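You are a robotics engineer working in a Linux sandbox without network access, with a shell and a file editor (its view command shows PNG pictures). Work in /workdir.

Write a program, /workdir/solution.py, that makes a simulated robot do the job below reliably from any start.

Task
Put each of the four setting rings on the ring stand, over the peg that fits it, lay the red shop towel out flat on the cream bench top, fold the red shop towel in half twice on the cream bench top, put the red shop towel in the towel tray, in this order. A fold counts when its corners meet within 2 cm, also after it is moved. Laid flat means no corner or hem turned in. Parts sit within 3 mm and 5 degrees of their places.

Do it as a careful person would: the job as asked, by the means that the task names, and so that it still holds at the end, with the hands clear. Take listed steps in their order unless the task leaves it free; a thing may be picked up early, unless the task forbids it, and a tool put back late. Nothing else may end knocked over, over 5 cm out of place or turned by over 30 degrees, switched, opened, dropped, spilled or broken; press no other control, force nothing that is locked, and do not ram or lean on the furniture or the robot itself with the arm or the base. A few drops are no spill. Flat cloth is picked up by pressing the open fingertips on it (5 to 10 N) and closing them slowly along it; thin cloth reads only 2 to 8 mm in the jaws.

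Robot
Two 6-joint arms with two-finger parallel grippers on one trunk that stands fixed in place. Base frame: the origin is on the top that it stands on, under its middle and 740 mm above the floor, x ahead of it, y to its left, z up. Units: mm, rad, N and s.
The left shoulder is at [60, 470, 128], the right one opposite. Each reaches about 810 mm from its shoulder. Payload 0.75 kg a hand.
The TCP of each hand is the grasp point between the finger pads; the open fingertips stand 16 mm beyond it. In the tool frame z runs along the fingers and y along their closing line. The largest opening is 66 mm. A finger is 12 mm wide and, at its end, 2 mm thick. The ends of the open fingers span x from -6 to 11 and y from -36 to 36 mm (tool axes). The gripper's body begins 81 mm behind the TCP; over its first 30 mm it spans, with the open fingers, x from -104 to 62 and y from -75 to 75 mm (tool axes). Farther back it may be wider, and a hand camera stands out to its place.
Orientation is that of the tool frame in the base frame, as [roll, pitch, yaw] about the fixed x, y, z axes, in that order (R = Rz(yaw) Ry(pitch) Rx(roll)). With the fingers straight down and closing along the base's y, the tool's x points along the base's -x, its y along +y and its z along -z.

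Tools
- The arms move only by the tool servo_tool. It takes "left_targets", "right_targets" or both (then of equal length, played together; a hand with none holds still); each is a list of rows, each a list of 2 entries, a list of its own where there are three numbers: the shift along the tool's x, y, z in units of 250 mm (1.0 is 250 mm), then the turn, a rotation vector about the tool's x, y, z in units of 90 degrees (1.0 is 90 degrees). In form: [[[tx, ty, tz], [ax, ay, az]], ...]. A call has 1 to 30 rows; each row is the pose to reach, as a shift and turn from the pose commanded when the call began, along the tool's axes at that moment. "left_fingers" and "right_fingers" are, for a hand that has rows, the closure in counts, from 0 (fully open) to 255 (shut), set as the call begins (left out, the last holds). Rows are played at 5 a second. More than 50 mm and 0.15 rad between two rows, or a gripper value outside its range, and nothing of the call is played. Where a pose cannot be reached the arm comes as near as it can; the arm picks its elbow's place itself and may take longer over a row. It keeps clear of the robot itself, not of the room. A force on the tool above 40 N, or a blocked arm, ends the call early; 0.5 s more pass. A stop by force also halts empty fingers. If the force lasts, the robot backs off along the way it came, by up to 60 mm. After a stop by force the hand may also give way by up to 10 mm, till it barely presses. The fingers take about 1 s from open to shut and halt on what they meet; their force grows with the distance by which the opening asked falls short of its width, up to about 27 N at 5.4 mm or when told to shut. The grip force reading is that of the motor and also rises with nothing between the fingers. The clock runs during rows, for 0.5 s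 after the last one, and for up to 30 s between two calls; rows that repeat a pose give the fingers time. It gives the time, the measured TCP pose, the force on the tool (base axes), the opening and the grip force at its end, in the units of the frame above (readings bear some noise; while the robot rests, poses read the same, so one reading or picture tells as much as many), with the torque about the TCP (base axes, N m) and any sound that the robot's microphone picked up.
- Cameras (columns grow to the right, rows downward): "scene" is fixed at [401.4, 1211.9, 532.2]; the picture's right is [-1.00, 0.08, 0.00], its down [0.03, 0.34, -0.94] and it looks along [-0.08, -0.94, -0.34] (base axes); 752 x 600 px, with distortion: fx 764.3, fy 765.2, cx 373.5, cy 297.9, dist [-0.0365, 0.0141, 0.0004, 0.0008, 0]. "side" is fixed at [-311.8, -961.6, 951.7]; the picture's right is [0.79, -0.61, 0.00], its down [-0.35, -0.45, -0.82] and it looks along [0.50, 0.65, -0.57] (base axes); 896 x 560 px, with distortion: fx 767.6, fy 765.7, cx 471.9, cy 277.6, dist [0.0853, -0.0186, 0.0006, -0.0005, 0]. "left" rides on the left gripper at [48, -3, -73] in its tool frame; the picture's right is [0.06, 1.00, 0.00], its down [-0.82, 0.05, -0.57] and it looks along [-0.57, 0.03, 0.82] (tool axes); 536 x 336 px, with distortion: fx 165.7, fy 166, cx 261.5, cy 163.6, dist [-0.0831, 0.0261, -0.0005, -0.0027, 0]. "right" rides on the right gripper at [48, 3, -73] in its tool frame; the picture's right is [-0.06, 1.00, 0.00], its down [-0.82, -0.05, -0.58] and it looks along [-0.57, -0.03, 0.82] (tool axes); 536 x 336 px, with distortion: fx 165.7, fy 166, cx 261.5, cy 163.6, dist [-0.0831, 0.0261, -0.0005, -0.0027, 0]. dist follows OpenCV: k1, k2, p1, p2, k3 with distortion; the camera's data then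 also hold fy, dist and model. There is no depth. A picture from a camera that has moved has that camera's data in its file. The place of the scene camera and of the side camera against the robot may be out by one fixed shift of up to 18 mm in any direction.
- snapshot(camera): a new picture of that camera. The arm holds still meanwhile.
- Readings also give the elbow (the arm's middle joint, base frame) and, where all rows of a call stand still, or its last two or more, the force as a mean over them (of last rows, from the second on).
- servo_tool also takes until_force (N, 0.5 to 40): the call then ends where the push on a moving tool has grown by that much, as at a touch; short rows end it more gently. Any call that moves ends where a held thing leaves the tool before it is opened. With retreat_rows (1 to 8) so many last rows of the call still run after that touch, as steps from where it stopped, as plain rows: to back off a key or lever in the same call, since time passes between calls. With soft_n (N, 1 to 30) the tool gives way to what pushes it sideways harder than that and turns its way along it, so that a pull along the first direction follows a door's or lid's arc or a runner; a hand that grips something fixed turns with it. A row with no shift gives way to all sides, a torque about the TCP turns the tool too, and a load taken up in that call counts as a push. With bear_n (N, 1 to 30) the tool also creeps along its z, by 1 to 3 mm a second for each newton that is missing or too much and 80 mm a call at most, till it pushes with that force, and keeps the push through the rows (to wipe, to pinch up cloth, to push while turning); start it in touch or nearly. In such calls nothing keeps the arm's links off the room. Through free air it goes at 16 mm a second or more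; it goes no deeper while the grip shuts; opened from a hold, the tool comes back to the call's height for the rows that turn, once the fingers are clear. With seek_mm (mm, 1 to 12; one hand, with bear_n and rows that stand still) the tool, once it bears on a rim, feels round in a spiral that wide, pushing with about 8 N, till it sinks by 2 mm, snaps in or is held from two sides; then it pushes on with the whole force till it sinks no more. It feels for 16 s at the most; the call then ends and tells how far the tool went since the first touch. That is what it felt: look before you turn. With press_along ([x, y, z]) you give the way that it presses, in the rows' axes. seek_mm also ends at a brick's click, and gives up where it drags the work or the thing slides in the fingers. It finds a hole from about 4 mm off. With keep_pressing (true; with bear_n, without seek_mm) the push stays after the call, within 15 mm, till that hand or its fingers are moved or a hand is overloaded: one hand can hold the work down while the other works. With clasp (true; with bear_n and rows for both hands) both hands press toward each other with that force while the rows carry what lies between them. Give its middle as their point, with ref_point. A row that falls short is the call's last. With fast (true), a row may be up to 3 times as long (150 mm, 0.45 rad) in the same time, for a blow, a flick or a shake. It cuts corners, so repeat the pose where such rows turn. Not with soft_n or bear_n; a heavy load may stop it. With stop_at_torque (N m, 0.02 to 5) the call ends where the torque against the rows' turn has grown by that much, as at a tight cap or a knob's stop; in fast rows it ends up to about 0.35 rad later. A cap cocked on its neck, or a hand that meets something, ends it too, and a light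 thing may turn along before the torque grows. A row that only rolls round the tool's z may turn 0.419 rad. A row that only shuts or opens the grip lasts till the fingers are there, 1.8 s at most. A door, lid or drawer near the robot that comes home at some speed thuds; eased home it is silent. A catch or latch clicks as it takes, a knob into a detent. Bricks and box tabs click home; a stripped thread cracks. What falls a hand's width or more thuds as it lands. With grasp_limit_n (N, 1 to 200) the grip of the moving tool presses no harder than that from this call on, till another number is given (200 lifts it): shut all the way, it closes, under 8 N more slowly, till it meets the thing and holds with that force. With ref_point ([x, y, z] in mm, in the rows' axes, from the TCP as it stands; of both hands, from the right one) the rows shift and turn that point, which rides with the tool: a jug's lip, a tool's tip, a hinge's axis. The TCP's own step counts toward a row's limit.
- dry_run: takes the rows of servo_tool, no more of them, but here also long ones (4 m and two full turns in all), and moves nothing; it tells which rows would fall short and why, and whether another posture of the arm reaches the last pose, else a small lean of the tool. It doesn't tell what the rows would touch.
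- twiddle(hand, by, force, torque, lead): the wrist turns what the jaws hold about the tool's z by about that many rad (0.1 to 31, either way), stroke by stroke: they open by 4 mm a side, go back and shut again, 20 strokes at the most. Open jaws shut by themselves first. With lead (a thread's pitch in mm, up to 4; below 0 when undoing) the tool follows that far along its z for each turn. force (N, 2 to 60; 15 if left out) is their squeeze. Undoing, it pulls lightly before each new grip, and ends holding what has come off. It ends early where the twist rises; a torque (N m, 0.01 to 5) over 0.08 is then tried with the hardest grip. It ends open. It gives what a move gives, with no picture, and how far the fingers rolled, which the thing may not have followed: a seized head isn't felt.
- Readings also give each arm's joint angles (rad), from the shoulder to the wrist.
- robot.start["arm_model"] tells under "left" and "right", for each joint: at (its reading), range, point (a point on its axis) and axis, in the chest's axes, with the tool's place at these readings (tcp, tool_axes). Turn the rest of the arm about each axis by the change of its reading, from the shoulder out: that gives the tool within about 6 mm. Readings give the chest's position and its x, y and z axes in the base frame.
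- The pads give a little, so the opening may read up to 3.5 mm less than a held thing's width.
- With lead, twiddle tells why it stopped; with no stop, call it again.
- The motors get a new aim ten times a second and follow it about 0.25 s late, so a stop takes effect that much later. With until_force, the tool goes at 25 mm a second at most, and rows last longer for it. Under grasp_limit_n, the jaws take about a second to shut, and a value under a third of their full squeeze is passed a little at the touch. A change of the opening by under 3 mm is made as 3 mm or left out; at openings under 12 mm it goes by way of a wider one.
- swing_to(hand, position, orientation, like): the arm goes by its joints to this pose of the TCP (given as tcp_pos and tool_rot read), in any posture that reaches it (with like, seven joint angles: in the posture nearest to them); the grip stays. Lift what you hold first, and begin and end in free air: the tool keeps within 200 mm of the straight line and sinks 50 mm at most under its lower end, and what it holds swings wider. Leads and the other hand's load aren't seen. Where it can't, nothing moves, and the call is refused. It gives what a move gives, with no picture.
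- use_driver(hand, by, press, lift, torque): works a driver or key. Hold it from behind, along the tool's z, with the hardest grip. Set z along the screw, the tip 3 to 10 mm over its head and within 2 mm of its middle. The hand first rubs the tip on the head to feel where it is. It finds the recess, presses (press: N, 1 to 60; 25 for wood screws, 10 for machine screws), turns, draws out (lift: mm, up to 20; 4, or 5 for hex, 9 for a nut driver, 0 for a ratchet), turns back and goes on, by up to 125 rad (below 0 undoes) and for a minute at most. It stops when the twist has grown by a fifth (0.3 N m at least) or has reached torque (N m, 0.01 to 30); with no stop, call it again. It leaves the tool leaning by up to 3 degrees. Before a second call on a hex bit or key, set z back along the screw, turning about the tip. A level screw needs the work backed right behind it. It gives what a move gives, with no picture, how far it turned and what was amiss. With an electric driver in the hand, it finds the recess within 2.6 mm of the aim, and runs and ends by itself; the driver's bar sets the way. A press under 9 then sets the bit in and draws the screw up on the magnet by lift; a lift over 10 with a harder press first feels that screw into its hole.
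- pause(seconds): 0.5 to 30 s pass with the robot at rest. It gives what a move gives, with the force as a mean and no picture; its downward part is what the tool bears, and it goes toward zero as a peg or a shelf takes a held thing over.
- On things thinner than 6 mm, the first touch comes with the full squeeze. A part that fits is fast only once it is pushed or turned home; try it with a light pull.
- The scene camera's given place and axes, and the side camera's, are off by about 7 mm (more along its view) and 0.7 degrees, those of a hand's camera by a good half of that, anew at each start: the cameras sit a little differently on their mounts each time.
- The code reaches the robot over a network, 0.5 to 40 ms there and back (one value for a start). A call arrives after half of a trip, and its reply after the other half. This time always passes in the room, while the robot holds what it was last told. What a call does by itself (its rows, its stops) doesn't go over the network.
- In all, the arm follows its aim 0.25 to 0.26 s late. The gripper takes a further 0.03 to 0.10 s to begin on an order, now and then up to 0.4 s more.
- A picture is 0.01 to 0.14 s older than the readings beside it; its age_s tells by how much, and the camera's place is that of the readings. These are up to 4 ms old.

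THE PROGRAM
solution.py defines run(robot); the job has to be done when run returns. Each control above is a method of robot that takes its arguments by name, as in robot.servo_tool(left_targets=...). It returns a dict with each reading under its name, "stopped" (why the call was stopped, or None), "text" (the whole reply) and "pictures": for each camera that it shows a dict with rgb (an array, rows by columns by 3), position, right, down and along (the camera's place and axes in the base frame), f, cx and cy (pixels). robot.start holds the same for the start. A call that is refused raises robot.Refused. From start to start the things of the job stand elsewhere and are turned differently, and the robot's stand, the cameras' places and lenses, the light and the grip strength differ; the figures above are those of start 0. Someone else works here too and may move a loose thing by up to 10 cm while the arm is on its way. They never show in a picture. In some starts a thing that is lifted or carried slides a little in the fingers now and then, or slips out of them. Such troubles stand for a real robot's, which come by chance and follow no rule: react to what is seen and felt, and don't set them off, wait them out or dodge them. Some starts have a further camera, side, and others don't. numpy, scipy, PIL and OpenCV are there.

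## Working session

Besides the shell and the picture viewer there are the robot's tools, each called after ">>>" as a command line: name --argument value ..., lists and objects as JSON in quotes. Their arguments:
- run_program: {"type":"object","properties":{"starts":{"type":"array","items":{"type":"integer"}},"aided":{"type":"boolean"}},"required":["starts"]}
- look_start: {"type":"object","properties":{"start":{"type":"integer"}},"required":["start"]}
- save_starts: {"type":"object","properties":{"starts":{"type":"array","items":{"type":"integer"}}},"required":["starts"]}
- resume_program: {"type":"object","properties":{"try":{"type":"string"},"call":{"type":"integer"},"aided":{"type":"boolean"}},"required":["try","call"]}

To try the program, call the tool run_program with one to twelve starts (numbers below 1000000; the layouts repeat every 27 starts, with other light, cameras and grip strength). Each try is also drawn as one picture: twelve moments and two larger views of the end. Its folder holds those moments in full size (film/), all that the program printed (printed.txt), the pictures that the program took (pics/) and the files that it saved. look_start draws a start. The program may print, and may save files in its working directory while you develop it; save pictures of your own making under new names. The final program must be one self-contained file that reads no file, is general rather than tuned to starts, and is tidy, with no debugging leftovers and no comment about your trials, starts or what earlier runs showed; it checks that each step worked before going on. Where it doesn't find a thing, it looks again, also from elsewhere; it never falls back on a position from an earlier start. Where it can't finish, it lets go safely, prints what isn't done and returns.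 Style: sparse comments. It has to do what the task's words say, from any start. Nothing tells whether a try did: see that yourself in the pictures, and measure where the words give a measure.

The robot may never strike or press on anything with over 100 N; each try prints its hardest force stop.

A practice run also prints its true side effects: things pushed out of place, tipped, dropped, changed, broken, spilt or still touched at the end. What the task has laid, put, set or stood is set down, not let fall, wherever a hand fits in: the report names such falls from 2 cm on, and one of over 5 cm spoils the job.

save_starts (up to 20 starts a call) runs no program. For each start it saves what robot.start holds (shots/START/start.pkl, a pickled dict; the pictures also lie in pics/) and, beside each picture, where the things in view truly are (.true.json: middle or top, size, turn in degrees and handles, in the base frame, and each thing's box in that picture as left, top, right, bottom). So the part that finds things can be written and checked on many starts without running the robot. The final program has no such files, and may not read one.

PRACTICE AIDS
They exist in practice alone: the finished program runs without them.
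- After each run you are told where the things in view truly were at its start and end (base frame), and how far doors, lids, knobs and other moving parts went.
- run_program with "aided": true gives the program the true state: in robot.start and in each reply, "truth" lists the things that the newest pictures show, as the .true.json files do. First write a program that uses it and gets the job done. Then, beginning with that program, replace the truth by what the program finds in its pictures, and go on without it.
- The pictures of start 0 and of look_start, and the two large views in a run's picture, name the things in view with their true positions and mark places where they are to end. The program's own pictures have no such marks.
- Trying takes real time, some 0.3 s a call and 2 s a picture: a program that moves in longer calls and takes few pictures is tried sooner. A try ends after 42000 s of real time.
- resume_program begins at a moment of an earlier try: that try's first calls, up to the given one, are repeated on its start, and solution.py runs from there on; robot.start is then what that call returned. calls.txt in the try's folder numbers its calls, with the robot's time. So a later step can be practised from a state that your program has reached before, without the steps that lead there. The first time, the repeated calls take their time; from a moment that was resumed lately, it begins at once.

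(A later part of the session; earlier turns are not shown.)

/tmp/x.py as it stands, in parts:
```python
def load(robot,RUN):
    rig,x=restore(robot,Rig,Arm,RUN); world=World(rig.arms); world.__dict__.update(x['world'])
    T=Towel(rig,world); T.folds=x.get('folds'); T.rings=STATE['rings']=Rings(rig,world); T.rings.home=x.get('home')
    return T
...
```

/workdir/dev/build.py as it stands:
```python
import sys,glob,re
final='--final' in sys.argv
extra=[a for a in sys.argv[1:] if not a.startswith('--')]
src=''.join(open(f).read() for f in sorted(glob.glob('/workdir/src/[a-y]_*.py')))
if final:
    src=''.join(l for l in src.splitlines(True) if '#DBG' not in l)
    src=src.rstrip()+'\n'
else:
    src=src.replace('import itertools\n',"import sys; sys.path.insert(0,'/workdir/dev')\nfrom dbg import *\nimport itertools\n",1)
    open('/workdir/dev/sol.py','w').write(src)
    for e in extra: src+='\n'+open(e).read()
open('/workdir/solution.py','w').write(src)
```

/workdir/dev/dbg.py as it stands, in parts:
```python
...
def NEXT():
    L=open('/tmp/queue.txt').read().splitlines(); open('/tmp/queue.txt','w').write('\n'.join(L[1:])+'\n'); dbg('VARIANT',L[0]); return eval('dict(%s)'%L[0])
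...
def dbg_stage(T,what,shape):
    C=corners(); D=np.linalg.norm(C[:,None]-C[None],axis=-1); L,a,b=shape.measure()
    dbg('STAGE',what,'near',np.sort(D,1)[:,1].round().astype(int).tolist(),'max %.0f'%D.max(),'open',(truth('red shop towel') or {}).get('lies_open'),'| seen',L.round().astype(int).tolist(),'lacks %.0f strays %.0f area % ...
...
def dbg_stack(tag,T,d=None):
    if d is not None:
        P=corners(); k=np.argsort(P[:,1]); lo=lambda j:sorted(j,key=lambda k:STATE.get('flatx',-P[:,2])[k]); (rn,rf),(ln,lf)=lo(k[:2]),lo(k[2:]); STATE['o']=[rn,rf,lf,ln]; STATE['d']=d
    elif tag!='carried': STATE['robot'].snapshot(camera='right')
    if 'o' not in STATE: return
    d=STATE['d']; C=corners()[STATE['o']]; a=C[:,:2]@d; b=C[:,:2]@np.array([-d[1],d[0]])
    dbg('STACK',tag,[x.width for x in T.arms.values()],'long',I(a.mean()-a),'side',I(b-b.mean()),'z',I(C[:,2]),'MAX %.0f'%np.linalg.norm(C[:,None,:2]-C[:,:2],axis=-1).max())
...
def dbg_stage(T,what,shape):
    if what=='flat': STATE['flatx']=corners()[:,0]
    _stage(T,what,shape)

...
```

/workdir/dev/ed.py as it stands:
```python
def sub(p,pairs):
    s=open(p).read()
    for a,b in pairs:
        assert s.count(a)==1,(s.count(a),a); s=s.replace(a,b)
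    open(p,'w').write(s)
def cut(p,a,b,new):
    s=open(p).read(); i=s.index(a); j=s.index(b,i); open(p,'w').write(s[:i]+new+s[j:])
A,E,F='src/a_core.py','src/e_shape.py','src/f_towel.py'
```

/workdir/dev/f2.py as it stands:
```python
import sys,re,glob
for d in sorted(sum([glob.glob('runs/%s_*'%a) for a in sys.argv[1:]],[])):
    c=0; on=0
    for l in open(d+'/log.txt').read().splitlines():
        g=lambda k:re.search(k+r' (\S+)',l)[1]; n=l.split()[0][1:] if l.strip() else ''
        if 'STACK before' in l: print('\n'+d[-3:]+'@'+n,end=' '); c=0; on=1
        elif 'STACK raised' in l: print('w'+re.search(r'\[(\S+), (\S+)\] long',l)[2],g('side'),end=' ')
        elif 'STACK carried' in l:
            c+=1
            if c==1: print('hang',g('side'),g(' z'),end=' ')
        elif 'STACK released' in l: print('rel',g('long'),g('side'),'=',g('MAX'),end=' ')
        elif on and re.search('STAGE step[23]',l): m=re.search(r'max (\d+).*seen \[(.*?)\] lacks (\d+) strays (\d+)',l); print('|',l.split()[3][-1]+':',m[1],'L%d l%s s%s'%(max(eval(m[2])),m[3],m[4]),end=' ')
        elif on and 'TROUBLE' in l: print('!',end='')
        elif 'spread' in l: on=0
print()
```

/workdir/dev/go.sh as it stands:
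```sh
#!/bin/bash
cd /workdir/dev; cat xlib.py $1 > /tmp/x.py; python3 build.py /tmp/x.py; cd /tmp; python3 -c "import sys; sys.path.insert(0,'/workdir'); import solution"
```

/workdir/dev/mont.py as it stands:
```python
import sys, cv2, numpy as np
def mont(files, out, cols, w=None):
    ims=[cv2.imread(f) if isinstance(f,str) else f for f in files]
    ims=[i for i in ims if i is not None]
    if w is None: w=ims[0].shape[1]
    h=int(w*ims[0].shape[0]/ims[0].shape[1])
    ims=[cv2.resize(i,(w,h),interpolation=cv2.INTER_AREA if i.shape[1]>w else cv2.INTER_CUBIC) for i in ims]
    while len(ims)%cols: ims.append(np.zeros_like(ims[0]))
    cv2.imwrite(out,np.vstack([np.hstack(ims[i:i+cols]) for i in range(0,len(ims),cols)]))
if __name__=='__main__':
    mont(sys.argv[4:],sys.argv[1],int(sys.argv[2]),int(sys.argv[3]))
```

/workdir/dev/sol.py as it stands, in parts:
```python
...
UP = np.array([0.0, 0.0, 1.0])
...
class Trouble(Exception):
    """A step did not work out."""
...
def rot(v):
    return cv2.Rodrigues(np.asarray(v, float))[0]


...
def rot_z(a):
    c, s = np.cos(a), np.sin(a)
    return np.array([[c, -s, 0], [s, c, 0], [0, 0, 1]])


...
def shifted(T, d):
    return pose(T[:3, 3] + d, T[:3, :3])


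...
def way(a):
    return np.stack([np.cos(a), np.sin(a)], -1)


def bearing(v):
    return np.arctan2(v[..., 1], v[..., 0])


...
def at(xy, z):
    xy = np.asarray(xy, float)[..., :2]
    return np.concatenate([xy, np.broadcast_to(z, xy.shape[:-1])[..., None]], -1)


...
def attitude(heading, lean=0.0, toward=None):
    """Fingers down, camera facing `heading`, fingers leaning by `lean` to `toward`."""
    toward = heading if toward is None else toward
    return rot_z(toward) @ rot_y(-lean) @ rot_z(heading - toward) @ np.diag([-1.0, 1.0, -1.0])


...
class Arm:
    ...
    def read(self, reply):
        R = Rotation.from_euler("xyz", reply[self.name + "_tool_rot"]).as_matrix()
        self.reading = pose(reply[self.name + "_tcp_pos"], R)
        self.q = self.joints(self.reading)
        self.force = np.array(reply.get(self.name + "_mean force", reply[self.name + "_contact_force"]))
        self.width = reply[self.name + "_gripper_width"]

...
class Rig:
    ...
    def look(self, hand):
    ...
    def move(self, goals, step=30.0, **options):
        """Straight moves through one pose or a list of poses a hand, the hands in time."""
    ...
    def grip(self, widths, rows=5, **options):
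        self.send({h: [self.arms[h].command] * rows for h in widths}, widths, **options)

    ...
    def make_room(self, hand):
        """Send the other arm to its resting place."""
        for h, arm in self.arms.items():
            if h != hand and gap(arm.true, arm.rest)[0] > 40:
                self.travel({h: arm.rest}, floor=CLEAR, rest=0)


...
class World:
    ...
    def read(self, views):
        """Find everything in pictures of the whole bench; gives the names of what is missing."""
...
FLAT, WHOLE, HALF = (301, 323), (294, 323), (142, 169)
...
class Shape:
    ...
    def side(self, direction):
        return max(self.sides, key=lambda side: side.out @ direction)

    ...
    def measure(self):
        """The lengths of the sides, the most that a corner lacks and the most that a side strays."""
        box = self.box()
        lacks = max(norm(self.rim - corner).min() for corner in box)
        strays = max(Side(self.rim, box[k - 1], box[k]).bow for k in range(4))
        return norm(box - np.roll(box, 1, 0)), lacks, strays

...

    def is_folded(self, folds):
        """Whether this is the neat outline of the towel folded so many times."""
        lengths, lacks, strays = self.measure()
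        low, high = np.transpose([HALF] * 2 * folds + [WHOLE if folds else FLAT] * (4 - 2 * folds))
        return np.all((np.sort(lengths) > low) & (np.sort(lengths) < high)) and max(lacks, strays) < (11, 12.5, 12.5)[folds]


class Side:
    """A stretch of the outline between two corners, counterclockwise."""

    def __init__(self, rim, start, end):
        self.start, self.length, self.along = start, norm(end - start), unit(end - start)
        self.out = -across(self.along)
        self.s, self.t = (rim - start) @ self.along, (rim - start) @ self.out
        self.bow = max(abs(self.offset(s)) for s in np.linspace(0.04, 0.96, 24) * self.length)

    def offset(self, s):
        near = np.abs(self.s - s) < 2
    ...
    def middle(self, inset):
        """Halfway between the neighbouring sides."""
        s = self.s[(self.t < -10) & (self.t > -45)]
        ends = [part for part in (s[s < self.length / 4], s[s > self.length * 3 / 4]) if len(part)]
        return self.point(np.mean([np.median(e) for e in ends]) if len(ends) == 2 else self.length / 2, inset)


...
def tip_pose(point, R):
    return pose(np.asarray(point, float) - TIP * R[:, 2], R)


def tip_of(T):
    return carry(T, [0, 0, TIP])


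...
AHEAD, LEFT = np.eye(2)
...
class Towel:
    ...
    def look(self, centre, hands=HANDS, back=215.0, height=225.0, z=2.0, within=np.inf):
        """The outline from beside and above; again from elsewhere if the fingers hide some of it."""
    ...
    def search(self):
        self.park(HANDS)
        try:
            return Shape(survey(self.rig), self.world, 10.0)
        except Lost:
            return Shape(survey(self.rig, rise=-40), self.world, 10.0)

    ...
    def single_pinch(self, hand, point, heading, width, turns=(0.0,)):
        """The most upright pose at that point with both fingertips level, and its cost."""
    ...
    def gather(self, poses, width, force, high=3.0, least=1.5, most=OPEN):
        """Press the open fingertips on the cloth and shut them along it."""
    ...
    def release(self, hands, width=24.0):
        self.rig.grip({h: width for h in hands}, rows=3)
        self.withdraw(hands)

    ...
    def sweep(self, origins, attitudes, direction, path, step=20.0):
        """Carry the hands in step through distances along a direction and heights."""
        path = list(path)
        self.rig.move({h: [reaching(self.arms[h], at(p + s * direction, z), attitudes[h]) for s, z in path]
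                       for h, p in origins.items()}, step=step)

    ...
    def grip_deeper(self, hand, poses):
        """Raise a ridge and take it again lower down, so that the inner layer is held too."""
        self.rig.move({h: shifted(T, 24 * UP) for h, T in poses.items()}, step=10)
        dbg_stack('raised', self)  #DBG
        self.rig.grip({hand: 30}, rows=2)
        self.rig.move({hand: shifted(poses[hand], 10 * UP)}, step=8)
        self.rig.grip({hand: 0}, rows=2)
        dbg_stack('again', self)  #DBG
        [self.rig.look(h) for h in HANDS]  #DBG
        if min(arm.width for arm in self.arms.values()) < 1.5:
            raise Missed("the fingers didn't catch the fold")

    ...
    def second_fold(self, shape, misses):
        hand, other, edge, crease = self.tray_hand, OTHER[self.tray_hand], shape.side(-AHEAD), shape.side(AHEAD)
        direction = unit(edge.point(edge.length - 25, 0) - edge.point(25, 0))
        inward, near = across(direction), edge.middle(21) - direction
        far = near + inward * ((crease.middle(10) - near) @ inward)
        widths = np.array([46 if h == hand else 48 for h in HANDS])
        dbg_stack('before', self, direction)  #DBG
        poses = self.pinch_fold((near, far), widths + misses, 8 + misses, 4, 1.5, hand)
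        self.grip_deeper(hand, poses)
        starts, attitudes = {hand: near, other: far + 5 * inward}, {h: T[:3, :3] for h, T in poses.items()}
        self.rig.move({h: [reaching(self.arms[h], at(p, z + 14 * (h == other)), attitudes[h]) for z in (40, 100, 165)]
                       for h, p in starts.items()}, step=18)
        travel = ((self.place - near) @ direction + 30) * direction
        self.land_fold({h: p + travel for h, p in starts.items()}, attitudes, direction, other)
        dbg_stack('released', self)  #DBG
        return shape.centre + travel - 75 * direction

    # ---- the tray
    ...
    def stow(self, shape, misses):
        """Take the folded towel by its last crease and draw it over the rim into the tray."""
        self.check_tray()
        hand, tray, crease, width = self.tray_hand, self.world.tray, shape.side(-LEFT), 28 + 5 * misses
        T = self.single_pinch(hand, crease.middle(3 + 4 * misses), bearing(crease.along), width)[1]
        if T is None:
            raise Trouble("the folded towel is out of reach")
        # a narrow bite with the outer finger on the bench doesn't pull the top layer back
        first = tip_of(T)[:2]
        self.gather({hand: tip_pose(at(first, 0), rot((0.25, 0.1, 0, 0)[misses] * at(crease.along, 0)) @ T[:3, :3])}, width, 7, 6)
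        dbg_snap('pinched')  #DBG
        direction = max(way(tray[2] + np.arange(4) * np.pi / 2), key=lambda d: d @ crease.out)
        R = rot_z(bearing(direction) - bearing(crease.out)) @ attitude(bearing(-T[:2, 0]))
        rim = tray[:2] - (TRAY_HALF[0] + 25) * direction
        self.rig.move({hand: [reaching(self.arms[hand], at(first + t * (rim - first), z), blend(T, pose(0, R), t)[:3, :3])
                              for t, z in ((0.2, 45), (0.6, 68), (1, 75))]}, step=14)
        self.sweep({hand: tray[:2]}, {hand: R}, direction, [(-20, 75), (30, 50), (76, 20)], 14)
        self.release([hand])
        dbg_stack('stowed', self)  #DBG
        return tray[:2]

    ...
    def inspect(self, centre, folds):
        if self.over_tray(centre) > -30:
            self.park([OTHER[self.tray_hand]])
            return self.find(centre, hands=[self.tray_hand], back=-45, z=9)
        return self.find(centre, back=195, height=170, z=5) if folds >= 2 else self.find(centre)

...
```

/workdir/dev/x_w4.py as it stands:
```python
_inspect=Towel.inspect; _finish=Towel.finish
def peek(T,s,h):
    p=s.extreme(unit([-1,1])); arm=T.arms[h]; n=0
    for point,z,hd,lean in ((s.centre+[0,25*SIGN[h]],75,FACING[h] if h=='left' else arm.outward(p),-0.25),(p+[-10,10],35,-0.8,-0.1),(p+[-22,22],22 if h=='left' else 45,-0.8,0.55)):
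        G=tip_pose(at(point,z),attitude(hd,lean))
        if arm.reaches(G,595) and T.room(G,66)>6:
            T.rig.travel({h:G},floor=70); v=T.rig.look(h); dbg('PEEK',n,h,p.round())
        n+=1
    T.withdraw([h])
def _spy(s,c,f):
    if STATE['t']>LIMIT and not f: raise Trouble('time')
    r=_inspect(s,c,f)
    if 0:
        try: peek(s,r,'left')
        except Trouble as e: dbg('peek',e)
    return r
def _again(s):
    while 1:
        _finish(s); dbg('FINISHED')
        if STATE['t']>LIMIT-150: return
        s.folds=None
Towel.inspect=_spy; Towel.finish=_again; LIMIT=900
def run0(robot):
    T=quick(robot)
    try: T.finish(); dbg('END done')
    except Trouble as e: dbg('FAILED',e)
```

```bash
cd /workdir && python3 dev/mont.py /tmp/m.png 4 340 runs/158_start526/0{261,435,393}_shape.png runs/158_start615/0{606,564}_shape.png runs/158_start534/0{397,562}_shape.png runs/158_start561/0525_shape.png runs/158_start550/0{405,475}_shape.png runs/158_start604/0460_shape.png runs/158_start577/0270_shape.png; for x in 550:405:470 526:393:425 615:564:596 604:460:480 534:562:580; do IFS=: read s a b <<< $x; echo $s; awk -F'[][ ]' -v a=$a -v b=$b '$2>=a && $2<=b' runs/158_start$s/log.txt | grep -E " shut|STAGE|again" | cut -c1-200; done
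```

```text
550
[405 622s] STAGE step1 near [4, 4, 16, 16] max 312 open 0.49 | seen [156, 309, 153, 314] lacks 6 strays 4 area 0.512 | [[226, -120, 9], [225, -116, 9], [228, 192, 18], [226, 192, 2]]
[410 634s]   shut left at [364.  38.] err [-1.6  0.3  2.9] closing 0.3 lean 0.30 F 11.86 w 7.70
[410 634s]   shut right at [240.  38.] err [ 0.3 -0.4  1.1] closing 0.4 lean 0.00 F 10.95 w 5.50
[419 646s] STAGE step1 near [4, 4, 16, 16] max 310 open 0.51 | seen [156, 308, 152, 314] lacks 6 strays 3 area 0.510 | [[229, -120, 9], [228, -116, 9], [222, 189, 18], [220, 190, 2]]
[424 659s]   shut left at [363.  42.] err [-2.   0.   2.8] closing 0.1 lean 0.30 F 11.39 w 7.90
[424 659s]   shut right at [239.  37.] err [-0.6 -0.1  1.5] closing 0.0 lean 0.00 F 9.27 w 6.20
[433 671s] STAGE step1 near [4, 4, 17, 17] max 309 open 0.51 | seen [155, 306, 152, 313] lacks 7 strays 4 area 0.508 | [[232, -122, 9], [231, -118, 9], [215, 185, 18], [213, 186, 1]]
[438 685s]   shut left at [361.  43.] err [-1.5  1.4  2.5] closing 1.4 lean 0.30 F 13.91 w 8.80
[438 685s]   shut right at [237.  34.] err [-0.3  0.5  1.4] closing -0.5 lean 0.00 F 11.98 w 6.20
[447 698s] STAGE step1 near [4, 4, 17, 17] max 310 open 0.51 | seen [155, 307, 153, 311] lacks 8 strays 5 area 0.506 | [[241, -128, 9], [240, -124, 9], [209, 179, 18], [207, 180, 1]]
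[452 714s]   shut left at [360.  44.] err [-1.3  0.7  2.4] closing 0.8 lean 0.30 F 12.17 w 4.60
[452 714s]   shut right at [237.  30.] err [ 0.1 -0.5  1.3] closing 0.5 lean 0.00 F 12.34 w 6.20
[460 720s] STACK again [4.2, 5.1] long [-121,-126,124,123] side [-5,-5,3,6] z [9,8,1,17] MAX 250
526
[393 593s] STAGE step1 near [6, 6, 4, 4] max 317 open 0.50 | seen [159, 316, 157, 313] lacks 7 strays 3 area 0.529 | [[228, 196, 4], [223, 193, 6], [224, -121, 2], [226, -118, 1]]
[398 608s]   shut left at [365.  37.] err [-1.   2.4  2.5] closing 2.4 lean 0.30 F 11.19 w 4.20
[398 608s]   shut right at [238.  36.] err [ 1.2 -1.4  2.3] closing 1.4 lean 0.00 F 10.00 w 8.10
[407 620s] STAGE step1 near [11, 11, 3, 3] max 313 open 0.49 | seen [157, 311, 152, 312] lacks 8 strays 4 area 0.515 | [[226, 198, 6], [220, 189, 7], [223, -115, 3], [222, -113, 1]]
[412 635s]   shut left at [362.  41.] err [-3.8 -0.9  2.7] closing -0.9 lean 0.30 F 10.71 w 4.20
[412 635s]   shut right at [237.  40.] err [ 2.1 -0.4  2.5] closing 0.5 lean 0.00 F 10.94 w 3.80
[420 642s] STACK again [4.2, 4.0] long [-122,-120,125,118] side [-2,-4,5,1] z [2,1,5,6] MAX 247
615
[564 818s] STAGE step1 near [9, 12, 12, 9] max 319 open 0.51 | seen [159, 314, 157, 315] lacks 6 strays 5 area 0.527 | [[225, 198, 5], [222, -117, 6], [232, -121, 1], [222, 190, 1]]
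[569 830s]   shut left at [364.  37.] err [-2.7  0.3  2.2] closing 0.3 lean 0.30 F 12.10 w 7.70
[569 830s]   shut right at [237.  37.] err [ 1.3 -1.9  2.8] closing 1.9 lean 0.00 F 6.83 w 3.50
[578 842s] STAGE step1 near [6, 13, 13, 6] max 310 open 0.51 | seen [154, 304, 160, 314] lacks 8 strays 3 area 0.515 | [[222, 194, 6], [215, -108, 5], [224, -116, 1], [219, 190, 2]]
[583 854s]   shut left at [362.  35.] err [-1.9  0.4  2. ] closing 0.3 lean 0.30 F 11.76 w 5.20
[583 854s]   shut right at [237.  37.] err [-0.4  0.9  2.7] closing -0.9 lean 0.00 F 10.78 w 3.50
[591 861s] STACK again [4.2, 3.8] long [-120,-126,123,123] side [-4,3,0,2] z [6,1,3,6] MAX 249
604
[460 670s] STAGE step1 near [9, 9, 10, 10] max 316 open 0.51 | seen [154, 310, 156, 313] lacks 4 strays 2 area 0.516 | [[224, -119, 1], [217, -120, 6], [225, 196, 10], [229, 193, 1]]
[465 686s]   shut left at [364.  38.] err [-3.  -0.6  2.5] closing -0.6 lean 0.30 F 9.51 w 7.00
[465 686s]   shut right at [241.  39.] err [-0.1 -0.4  1.8] closing 0.4 lean 0.00 F 9.73 w 6.50
[473 693s] STACK again [3.4, 2.1] long [-126,-135,135,125] side [-7,2,8,-3] z [2,1,1,5] MAX 270
534
[562 855s] STAGE step1 near [25, 25, 13, 13] max 320 open 0.51 | seen [161, 319, 157, 312] lacks 8 strays 8 area 0.532 | [[218, 199, 1], [243, 203, 4], [232, -108, 1], [223, -116, 5]]
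[567 871s]   shut left at [365.  43.] err [-2.9 -0.9  2.6] closing -0.9 lean 0.30 F 9.85 w 3.20
[567 871s]   shut right at [237.  43.] err [ 2.2 -0.7  2.4] closing 0.7 lean 0.00 F 10.08 w 3.50
[575 877s] STACK again [3.0, 2.4] long [-128,-123,131,119] side [-8,2,19,-13] z [5,1,4,1] MAX 260
```

View /tmp/m.png

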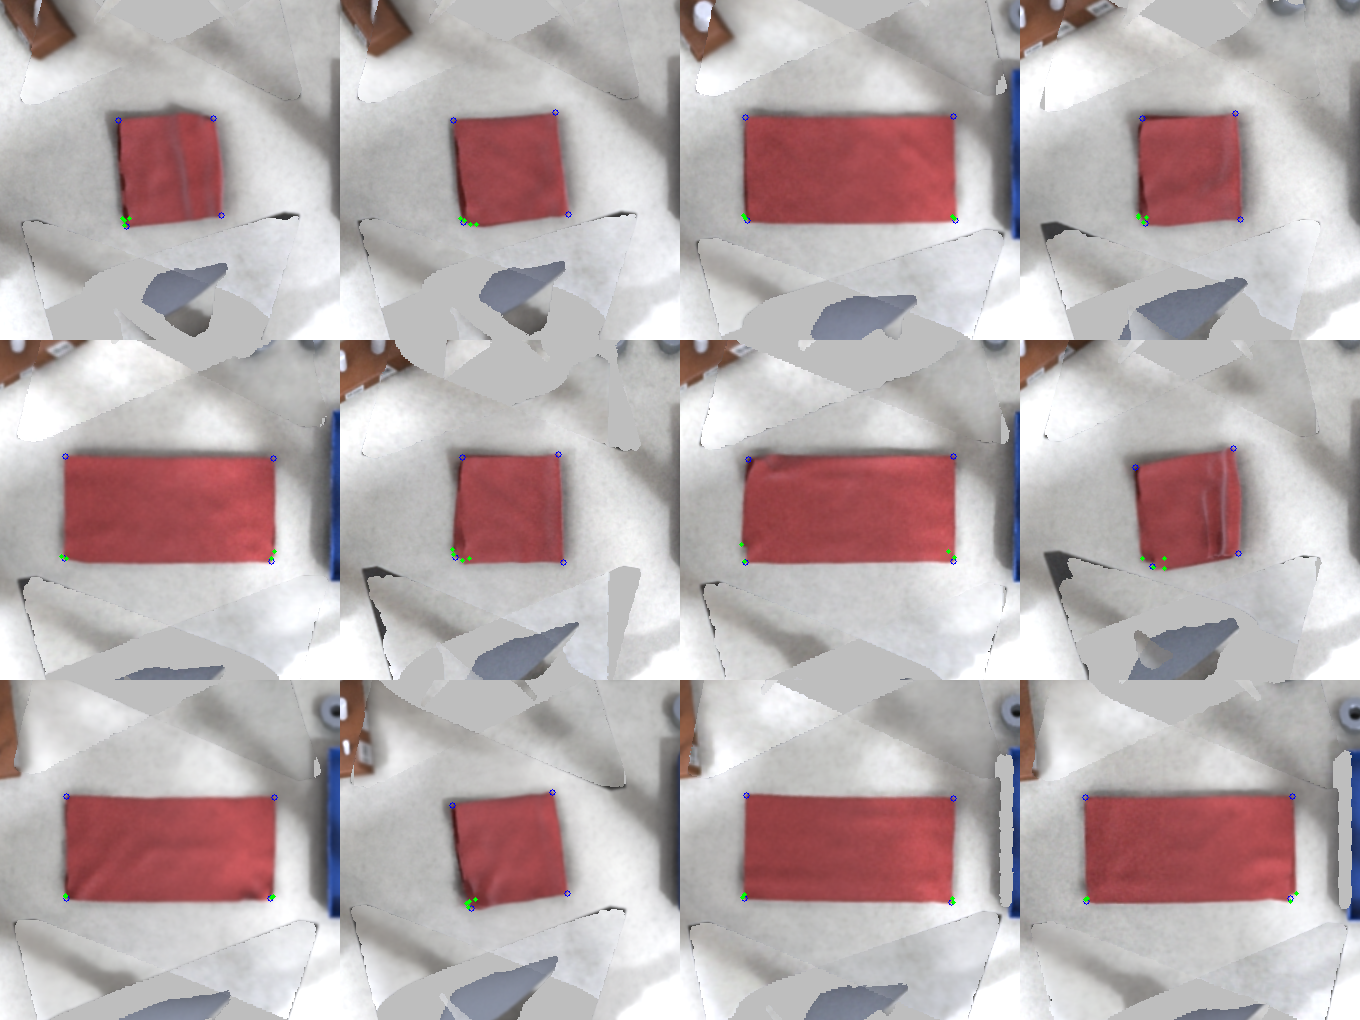

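```bash
cd /workdir && python3 - <<'E'
import glob,re
R=[]
for d in sorted(glob.glob('runs/14[5-7]_*')+glob.glob('runs/158_*')):
    w={}
    for l in open(d+'/log.txt').read().splitlines():
        if ' shut ' in l: w[l.split()[3]]=float(l.split()[-1])
        if 'STACK raised' in l: r=eval(re.search(r'raised (\[.*?\])',l)[1])
        if 'STACK again' in l: a=eval(re.search(r'again (\[.*?\])',l)[1]); ww=[w['left'],w['right']]
        if 'STACK carried' in l: c=eval(re.search(r'carried (\[.*?\])',l)[1])
        if 'STACK released' in l: R.append((a[1],d[5:]+l.split()[0],ww,r,a,c,l.split()[-1]))
for r in sorted(R): print(*r[1:])
E
```

```text
158_start604[485 [7.0, 6.5] [3.4, 2.1] [3.4, 2.1] [3.4, 2.1] 87
145_start334[287 [3.7, 2.6] [3.3, 2.2] [3.3, 2.2] [3.3, 2.2] 86
158_start534[587 [3.2, 3.5] [3.0, 3.0] [3.0, 2.4] [3.0, 2.4] 93
146_start507[401 [3.0, 3.9] [2.7, 3.3] [2.7, 3.3] [2.7, 3.3] 39
158_start577[295 [3.7, 3.0] [3.7, 3.0] [3.7, 3.3] [3.3, 3.0] 23
146_start418[238 [7.2, 3.0] [3.4, 3.0] [3.4, 3.4] [3.4, 3.4] 23
147_start549[599 [4.7, 2.8] [3.7, 2.5] [3.7, 3.4] [3.4, 3.4] 37
146_start469[379 [3.8, 5.8] [3.2, 2.9] [3.2, 3.5] [3.2, 3.2] 14
147_start543[1282 [3.2, 3.8] [3.2, 3.5] [3.2, 3.5] [3.2, 3.5] 11
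147_start547[466 [3.5, 4.1] [3.5, 3.8] [3.5, 3.5] [3.5, 3.5] 11
158_start534[394 [3.2, 4.1] [3.2, 3.8] [3.2, 3.5] [3.2, 3.2] 30
145_start388[283 [3.7, 4.0] [3.3, 3.9] [3.3, 3.6] [3.3, 3.5] 15
146_start472[238 [3.3, 6.9] [3.3, 2.7] [3.3, 3.6] [3.3, 3.6] 15
147_start544[460 [3.6, 2.9] [3.4, 2.9] [3.4, 3.6] [3.4, 3.6] 13
147_start551[1391 [2.8, 3.9] [2.8, 3.4] [2.8, 3.6] [2.8, 3.4] 26
158_start523[518 [6.1, 6.1] [3.8, 3.6] [3.6, 3.6] [3.6, 3.6] 14
158_start526[258 [2.5, 4.5] [2.3, 2.6] [2.3, 3.6] [2.2, 3.6] 13
146_start415[366 [3.6, 4.0] [3.4, 3.8] [3.4, 3.7] [3.4, 3.7] 10
147_start540[459 [4.1, 4.4] [4.1, 2.6] [4.1, 3.7] [3.7, 3.7] 33
147_start540[592 [3.3, 5.9] [3.3, 3.3] [3.3, 3.7] [3.3, 3.7] 13
158_start577[680 [4.1, 4.8] [3.3, 4.4] [3.3, 3.7] [3.3, 3.7] 18
158_start615[338 [3.8, 3.8] [3.8, 3.8] [3.8, 3.8] [3.8, 3.8] 14
158_start615[603 [5.2, 3.5] [4.2, 3.5] [4.2, 3.8] [4.2, 3.8] 13
146_start426[238 [6.9, 3.3] [3.3, 3.3] [3.3, 3.9] [3.3, 3.9] 11
146_start472[527 [4.2, 4.2] [4.2, 4.2] [4.2, 3.9] [4.2, 3.9] 8
147_start542[462 [4.7, 3.5] [3.1, 3.1] [3.1, 3.9] [3.1, 3.9] 16
147_start551[1784 [4.5, 4.5] [3.4, 3.4] [3.4, 3.9] [3.4, 3.9] 18
158_start607[614 [3.0, 3.6] [3.0, 3.3] [3.0, 3.9] [3.0, 3.9] 19
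146_start445[400 [4.0, 3.7] [3.4, 3.7] [3.4, 4.0] [3.4, 4.0] 13
147_start541[627 [3.2, 6.0] [3.2, 3.2] [3.2, 4.0] [3.2, 4.0] 16
147_start552[645 [3.4, 4.2] [3.4, 4.2] [3.4, 4.0] [3.4, 3.8] 16
158_start526[432 [4.2, 3.8] [4.2, 3.6] [4.2, 4.0] [4.2, 3.9] 27
158_start580[281 [3.3, 5.6] [3.3, 3.3] [3.3, 4.0] [3.3, 4.0] 15
158_start580[539 [5.0, 3.3] [3.3, 3.3] [3.3, 4.0] [3.3, 4.0] 12
145_start310[313 [3.2, 3.8] [3.2, 3.5] [3.2, 4.1] [3.2, 4.1] 34
145_start364[329 [3.4, 3.4] [3.4, 3.1] [3.4, 4.1] [3.4, 4.1] 38
146_start442[279 [6.4, 4.6] [3.5, 4.6] [3.5, 4.1] [3.4, 3.8] 9
147_start545[1271 [3.3, 4.1] [3.3, 3.7] [3.3, 4.1] [3.3, 4.1] 16
147_start548[433 [4.1, 4.1] [4.1, 3.7] [4.1, 4.1] [4.1, 4.1] 42
147_start548[957 [4.4, 4.1] [4.1, 3.3] [4.1, 4.1] [4.1, 4.1] 21
146_start418[552 [5.3, 3.4] [3.4, 3.4] [3.4, 4.2] [3.4, 4.2] 12
147_start546[1559 [4.7, 3.4] [4.7, 3.4] [4.7, 4.2] [4.4, 4.2] 15
158_start561[522 [4.2, 6.2] [4.0, 3.4] [4.0, 4.2] [3.8, 4.2] 35
146_start496[281 [3.9, 5.1] [3.1, 5.1] [3.1, 4.3] [3.1, 3.9] 12
158_start607[299 [6.6, 6.9] [3.3, 4.2] [3.3, 4.5] [3.3, 4.2] 15
158_start553[384 [3.7, 6.2] [3.7, 6.2] [3.7, 4.6] [3.7, 4.4] 13
147_start549[874 [3.7, 3.7] [3.7, 3.4] [3.7, 4.7] [3.7, 4.3] 40
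145_start372[272 [3.9, 6.2] [3.7, 6.0] [3.7, 4.8] [3.7, 4.6] 35
146_start480[289 [4.1, 6.8] [3.4, 6.8] [3.4, 4.8] [3.4, 4.4] 10
158_start550[472 [4.6, 6.2] [4.2, 5.9] [4.2, 5.1] [4.0, 4.6] 16
```

```bash
cd /workdir && python3 - <<'E'
import sys; sys.path.insert(0,'dev')
from ed import *
cut(F,"        self.rig.grip({hand: 30}, rows=2)\n","        if min(arm.width for arm in self.arms.values()) < 1.5",'''        for width, height in ((30, 10), (38, 3)):
            self.rig.grip({hand: width}, rows=2)
            self.rig.move({hand: shifted(poses[hand], height * UP)}, step=8)
            self.rig.grip({hand: 0}, rows=2)
            dbg_stack('again', self)  #DBG
            if self.arms[hand].width > 2.75:
                break
''')
sub(F,[("edge.middle(21) - direction\n","edge.middle(21) - 2.5 * direction\n"),
('''        return shape.centre + travel - 75 * direction
''','''        return self.settle(shape.centre + travel - 75 * direction)

    def take_crease(self, shape, misses):
        """Pinch the middle of the last crease; gives the hand's upright pose there and the way out."""
        hand, crease, width = self.tray_hand, shape.side(-LEFT), 28 + 5 * misses
        T = self.single_pinch(hand, crease.middle(3 + 4 * misses), bearing(crease.along), width)[1]
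        if T is None:
            raise Trouble("the folded towel is out of reach")
        # a narrow bite with the outer finger on the bench doesn't pull the top layer back
        tilt = rot((0.25, 0.1, 0, 0)[misses] * at(crease.along, 0))
        self.gather({hand: tip_pose(tip_of(T), tilt @ T[:3, :3])}, width, 7, 6)
        return T, crease.out

    def settle(self, centre):
        """Raise the last crease and draw it a little way along the bench, which evens the layers out."""
        hand = self.tray_hand
        for misses in range(3):
            shape = self.inspect(centre, 2)
            dbg_stage(self, 'loose', shape)  #DBG
            if not shape.is_folded(2, 9):
                break
            try:
                T, out = self.take_crease(shape, misses)
            except Missed:
                dbg('TROUBLE missed the crease')  #DBG
                continue
            self.sweep({hand: tip_of(T)[:2]}, {hand: T[:3, :3]}, out, [(8, 40), (24, 70), (50, 45), (72, 14)], 14)
            self.release([hand])
            dbg_stack('settled', self)  #DBG
            return shape.centre + 72 * out
        return centre
''')])
cut(F,"        hand, tray, crease, width = self.tray_hand","        rim = tray[:2]",'''        T, out = self.take_crease(shape, misses)
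        hand, tray, first = self.tray_hand, self.world.tray, tip_of(T)[:2]
        direction = max(way(tray[2] + np.arange(4) * np.pi / 2), key=lambda d: d @ out)
        R = rot_z(bearing(direction) - bearing(out)) @ attitude(bearing(-T[:2, 0]))
''')
cut(E,"    def is_folded(","\n\nclass Side",'''    def is_folded(self, folds, slack=0.0):
        """Whether this is the neat outline of the towel folded so many times."""
        lengths, lacks, strays = self.measure()
        low, high = np.transpose([HALF] * 2 * folds + [WHOLE if folds else FLAT] * (4 - 2 * folds))
        faults = np.r_[low - np.sort(lengths), np.sort(lengths) - high, max(lacks, strays) - (12.5 if folds else 11)]
        return faults.max() < slack
''')
s=open('dev/f2.py').read().replace("        elif on and re.search('STAGE step[23]',l)","        elif 'STACK settled' in l or 'STACK stowed' in l: print('>',g('long'),g('side'),g(' z'),end=' ')\n        elif on and re.search('STAGE (step[23]|loose)',l)").replace("print('hang',g('side'),g(' z'),end=' ')","pass").replace(",g('side'),end=' ')\n        elif 'STACK carried'",",end=' ')\n        elif 'STACK carried'").replace("'STACK raised'","'STACK again'"); open('dev/f2.py','w').write(s)
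E
cat > dev/x_tmp.py <<'E'
def run0(robot):
    v=NEXT(); T=load(robot,v['ck']); print(T.settle(np.array([280,60.])))
    s=T.look(0); s.sides[:]=s.sides
    for x in s.sides: x.start=x.start-[0,80]
    T.check_tray=lambda:None; T.stow(s,0)
E
bash dev/go.sh x_tmp.py; grep -l "STAGE step2" runs/158_*/log.txt runs/147_*/log.txt | while read f; do grep "STAGE step2" $f | head -1 | awk -v d=$(dirname $f | sed 's/runs.//') '{print "ck=\x27" d "/ck_" substr($1,2) "\x27"}'; done > /tmp/queue.txt; python3 dev/fake.py 2>&1 | cut -c1-220
```

```text
[299.63 -16.98]
ck='158_start523/ck_521' -> {'stretch': 555.56, 'spin': 1.05, 'pitch': 0.77, 'gap': 17.29, 'room': -14.81, 'low': 24.79, 'limit': 0.26, 'roll': 0.22} ok 
[299.71  -6.52]
ck='158_start526/ck_261' -> {'stretch': 555.85, 'spin': 1.05, 'pitch': 0.77, 'gap': 15.82, 'room': -14.7, 'low': 24.42, 'limit': 0.29, 'roll': 0.32} ok 
[299.61  -6.54]
ck='158_start534/ck_397' -> {'stretch': 554.86, 'spin': 1.06, 'pitch': 0.74, 'gap': 15.41, 'room': -14.61, 'low': 24.53, 'limit': 0.31, 'roll': 0.21} ok 
[302.32 -18.29]
ck='158_start550/ck_475' -> {'stretch': 551.46, 'spin': 0.97, 'pitch': 0.8, 'gap': 16.32, 'room': -14.81, 'low': 24.69, 'limit': 0.28, 'roll': 0.23} ok 
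[303.57 -13.82]
ck='158_start553/ck_387' -> {'stretch': 555.61, 'spin': 1.02, 'pitch': 0.76, 'gap': 16.4, 'room': -14.7, 'low': 24.63, 'limit': 0.3, 'roll': 0.32} ok 
[291.51  -8.81]
ck='158_start561/ck_525' -> {'stretch': 555.26, 'spin': 1.06, 'pitch': 0.73, 'gap': 14.75, 'room': -14.6, 'low': 24.68, 'limit': 0.3, 'roll': 0.21} ok settle>take_crease>gather>hover>travel[[297.0, 265.0, 185.0], [298.0,
[302.4  -11.78]
ck='158_start577/ck_298' -> {'stretch': 558.7, 'spin': 0.97, 'pitch': 0.8, 'gap': 16.24, 'room': -14.82, 'low': 24.37, 'limit': 0.25, 'roll': 0.22} ok 
[302.38 -12.49]
ck='158_start580/ck_284' -> {'stretch': 555.4, 'spin': 1.01, 'pitch': 0.77, 'gap': 16.52, 'room': -14.7, 'low': 24.53, 'limit': 0.29, 'roll': 0.33} ok 
[280.  60.]
ck='158_start604/ck_488' -> {'stretch': 550.45, 'spin': 0.93, 'pitch': 0.78, 'gap': 22.79, 'room': -14.82, 'low': 27.24, 'limit': 0.28, 'roll': 0.22} ok 
[302.5  -15.49]
ck='158_start607/ck_302' -> {'stretch': 553.76, 'spin': 0.99, 'pitch': 0.77, 'gap': 16.17, 'room': -14.7, 'low': 24.61, 'limit': 0.3, 'roll': 0.33} ok 
[301.42  -8.68]
ck='158_start615/ck_341' -> {'stretch': 555.21, 'spin': 1.02, 'pitch': 0.75, 'gap': 16.35, 'room': -14.61, 'low': 24.43, 'limit': 0.31, 'roll': 0.22} ok 
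[298.86  -5.82]
ck='147_start540/ck_462' -> {'stretch': 554.74, 'spin': 0.94, 'pitch': 0.76, 'gap': 16.28, 'room': -14.61, 'low': 24.42, 'limit': 0.31, 'roll': 0.24} ok 
[300.08 -20.34]
ck='147_start541/ck_630' -> {'stretch': 554.46, 'spin': 1.0, 'pitch': 0.77, 'gap': 12.56, 'room': -14.88, 'low': 25.04, 'limit': 0.26, 'roll': 0.22} ok settle>take_crease>gather>hover>travel[[296.0, 259.0, 179.0], [299.0
[301.74  -1.81]
ck='147_start542/ck_465' -> {'stretch': 564.82, 'spin': 1.06, 'pitch': 0.82, 'gap': 15.83, 'room': -10.17, 'low': 24.08, 'limit': 0.22, 'roll': 0.26} ok 
[300.44 -13.98]
ck='147_start543/ck_1285' -> {'stretch': 554.12, 'spin': 0.94, 'pitch': 0.79, 'gap': 17.54, 'room': -14.82, 'low': 24.51, 'limit': 0.29, 'roll': 0.23} ok 
[302.86 -14.37]
ck='147_start544/ck_463' -> {'stretch': 555.45, 'spin': 0.9, 'pitch': 0.84, 'gap': 16.29, 'room': -15.01, 'low': 24.49, 'limit': 0.23, 'roll': 0.24} ok 
[302.69  -9.84]
ck='147_start545/ck_1274' -> {'stretch': 553.82, 'spin': 0.96, 'pitch': 0.79, 'gap': 16.2, 'room': -14.8, 'low': 24.4, 'limit': 0.28, 'roll': 0.22} ok 
[294.46   5.12]
ck='147_start546/ck_1562' -> {'stretch': 564.05, 'spin': 1.1, 'pitch': 0.74, 'gap': 16.43, 'room': -10.33, 'low': 24.16, 'limit': 0.29, 'roll': 0.27} ok 
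[291.94 -13.53]
ck='147_start547/ck_469' -> {'stretch': 553.26, 'spin': 1.14, 'pitch': 0.73, 'gap': 17.12, 'room': -14.75, 'low': 25.01, 'limit': 0.3, 'roll': 0.28} ok 
[280.  60.]
ck='147_start548/ck_436' -> {'stretch': 564.21, 'spin': 1.07, 'pitch': 0.8, 'gap': 21.24, 'room': -9.96, 'low': 26.72, 'limit': 0.23, 'roll': 0.22} ok 
[280.  60.]
ck='147_start549/ck_602' -> {'stretch': 550.12, 'spin': 0.85, 'pitch': 0.85, 'gap': 23.51, 'room': -14.83, 'low': 26.86, 'limit': 0.26, 'roll': 0.27} ok 
[295.05   5.14]
ck='147_start551/ck_1394' -> {'stretch': 565.54, 'spin': 1.02, 'pitch': 0.8, 'gap': 16.75, 'room': -10.2, 'low': 24.07, 'limit': 0.23, 'roll': 0.28} ok 
[301.98   1.81]
ck='147_start552/ck_648' -> {'stretch': 567.87, 'spin': 1.0, 'pitch': 0.8, 'gap': 15.88, 'room': -9.91, 'low': 24.11, 'limit': 0.22, 'roll': 0.25} ok 
```

```bash
cd /workdir && python3 - <<'E'
import sys; sys.path.insert(0,'dev')
from ed import *
sub(F,[("        # a narrow bite with","        self.rig.make_room(hand)\n        # a narrow bite with")])
E
ls runs/158_start588/*.png | wc -l; grep -E "TROUBLE| shut " runs/158_start588/log.txt | cut -c1-230 | head -40; python3 dev/mont.py /tmp/m.png 8 220 $(ls runs/158_start588/*_shape.png runs/158_start588/*hang[123].png | sort)
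```

```text
58
[135 170s]   shut left at [374. 378.] err [0.7 1.  2.3] closing 0.6 lean 0.00 F 11.97 w 8.40
[148 198s]   shut right at [301. 108.] err [1.1 3.4 4.6] closing 2.1 lean 0.25 F 11.87 w 3.40
[169 243s]   shut right at [392. -91.] err [ 2.9 -2.9  1.7] closing -3.9 lean 0.00 F 9.58 w 5.70
[183 275s]   shut left at [235.  24.] err [2.4 0.2 3.1] closing 2.4 lean 0.00 F 9.50 w 6.50
[202 315s]   shut right at [459. -68.] err [ 1.1 -0.5  1.3] closing -1.0 lean 0.00 F 9.85 w 3.40
[221 362s]   shut left at [307. -30.] err [-1.6 -4.9  7.8] closing -3.7 lean 0.70 F 13.00 w 2.30
[243 406s]   shut left at [389. 109.] err [-0.1  0.2  1.4] closing -0.1 lean 0.00 F 10.05 w 1.90
[243 406s]   shut right at [ 480. -120.] err [0.3 2.4 0.5] closing 1.2 lean 0.00 F 9.50 w 3.80
[267 454s]   shut left at [149. 152.] err [-0.1 -0.8  2.1] closing 0.1 lean 0.10 F 9.85 w 2.70
[267 454s]   shut right at [146. -94.] err [1.4 0.5 3.5] closing -1.3 lean 0.00 F 9.86 w 3.80
[291 498s]   shut right at [ 176. -108.] err [-1.1 -0.1  2.1] closing 1.1 lean 0.00 F 10.20 w 0.00
[293 501s] TROUBLE the fingers didn't catch the towel
[303 526s]   shut left at [179. 153.] err [ 2.3 -0.7  2.7] closing 2.2 lean 0.00 F 9.60 w 5.70
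[317 559s]   shut right at [216.  59.] err [ 2.6 -0.8  2.7] closing -2.7 lean 0.00 F 9.80 w 4.90
[318 560s] TROUBLE stopped (right hand): the held thing left the tool; the commanded pose is now the measured one
[335 592s]   shut left at [488.  94.] err [ 2.  -2.6  1.2] closing -1.9 lean 0.00 F 9.03 w 2.30
[348 622s]   shut right at [305.  99.] err [5.9 5.1 4.5] closing -2.7 lean 0.25 F 11.15 w 4.20
[369 667s]   shut right at [ 481. -119.] err [ 2.6  0.8 -0.5] closing -1.6 lean 0.00 F 9.72 w 3.00
[385 701s]   shut left at [188.  28.] err [0.9 0.6 2.4] closing 1.0 lean 0.00 F 9.38 w 4.60
[403 740s]   shut left at [283.  65.] err [-0.2 -1.1  2.5] closing -1.0 lean 0.00 F 10.02 w 1.10
[403 740s]   shut right at [438. -73.] err [-0.9  0.6  1.3] closing -0.2 lean 0.00 F 9.87 w 2.30
[406 744s] TROUBLE the fingers didn't catch the towel
[417 767s]   shut left at [289.  59.] err [-0.7 -0.9  3.8] closing -1.1 lean 0.10 F 9.28 w 2.70
[417 767s]   shut right at [448. -61.] err [-0.1  0.9  0. ] closing 0.6 lean 0.00 F 9.73 w 7.20
[441 815s]   shut left at [130. -97.] err [ 0.  -0.8  4.1] closing -0.6 lean 0.00 F 10.38 w 2.70
[454 847s]   shut right at [207. 102.] err [ 1.7 -0.4  3.1] closing -1.6 lean 0.12 F 9.65 w 6.50
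[472 888s]   shut left at [290.  52.] err [-0.8 -1.6  1.4] closing -1.7 lean 0.00 F 9.83 w 3.00
[472 888s]   shut right at [ 453. -130.] err [ 0.1  0.7 -0.1] closing 0.5 lean 0.00 F 10.07 w 3.40
```

View /tmp/m.png

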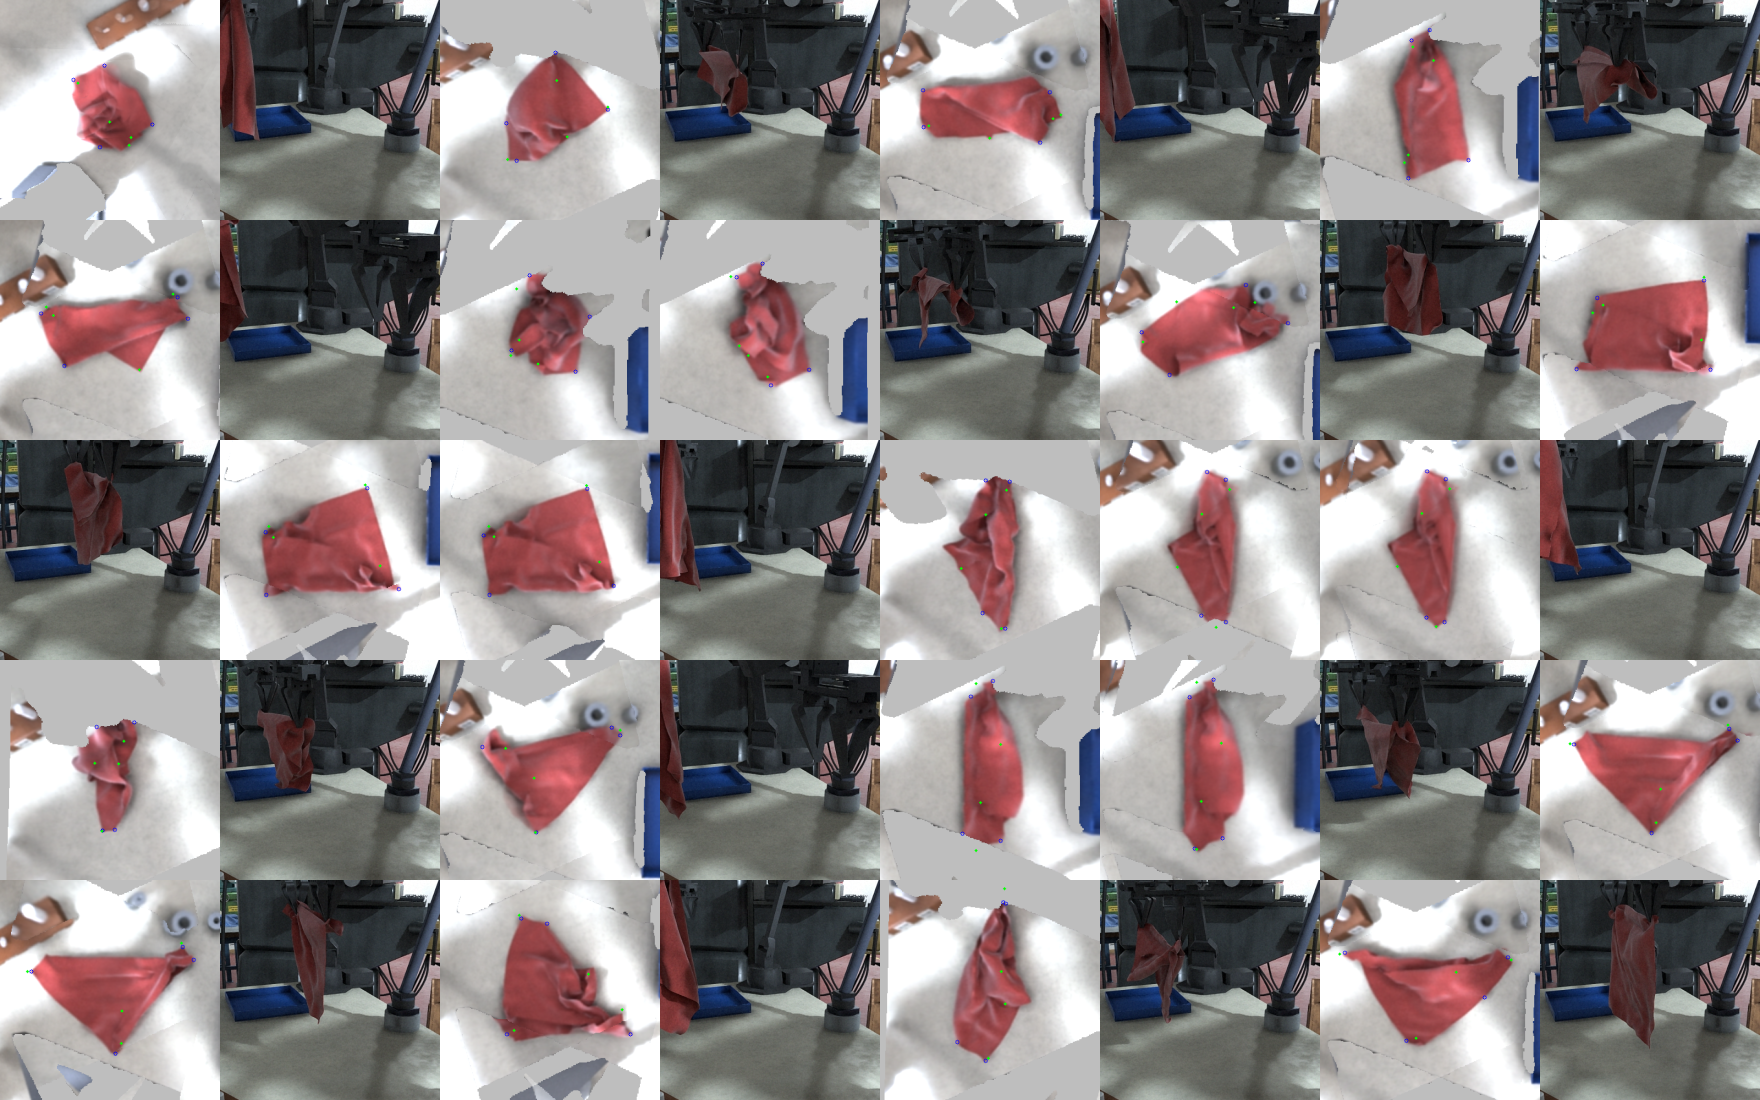

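```bash
cd /workdir && bash dev/go.sh x_w4.py
```

```text
(no output)
```

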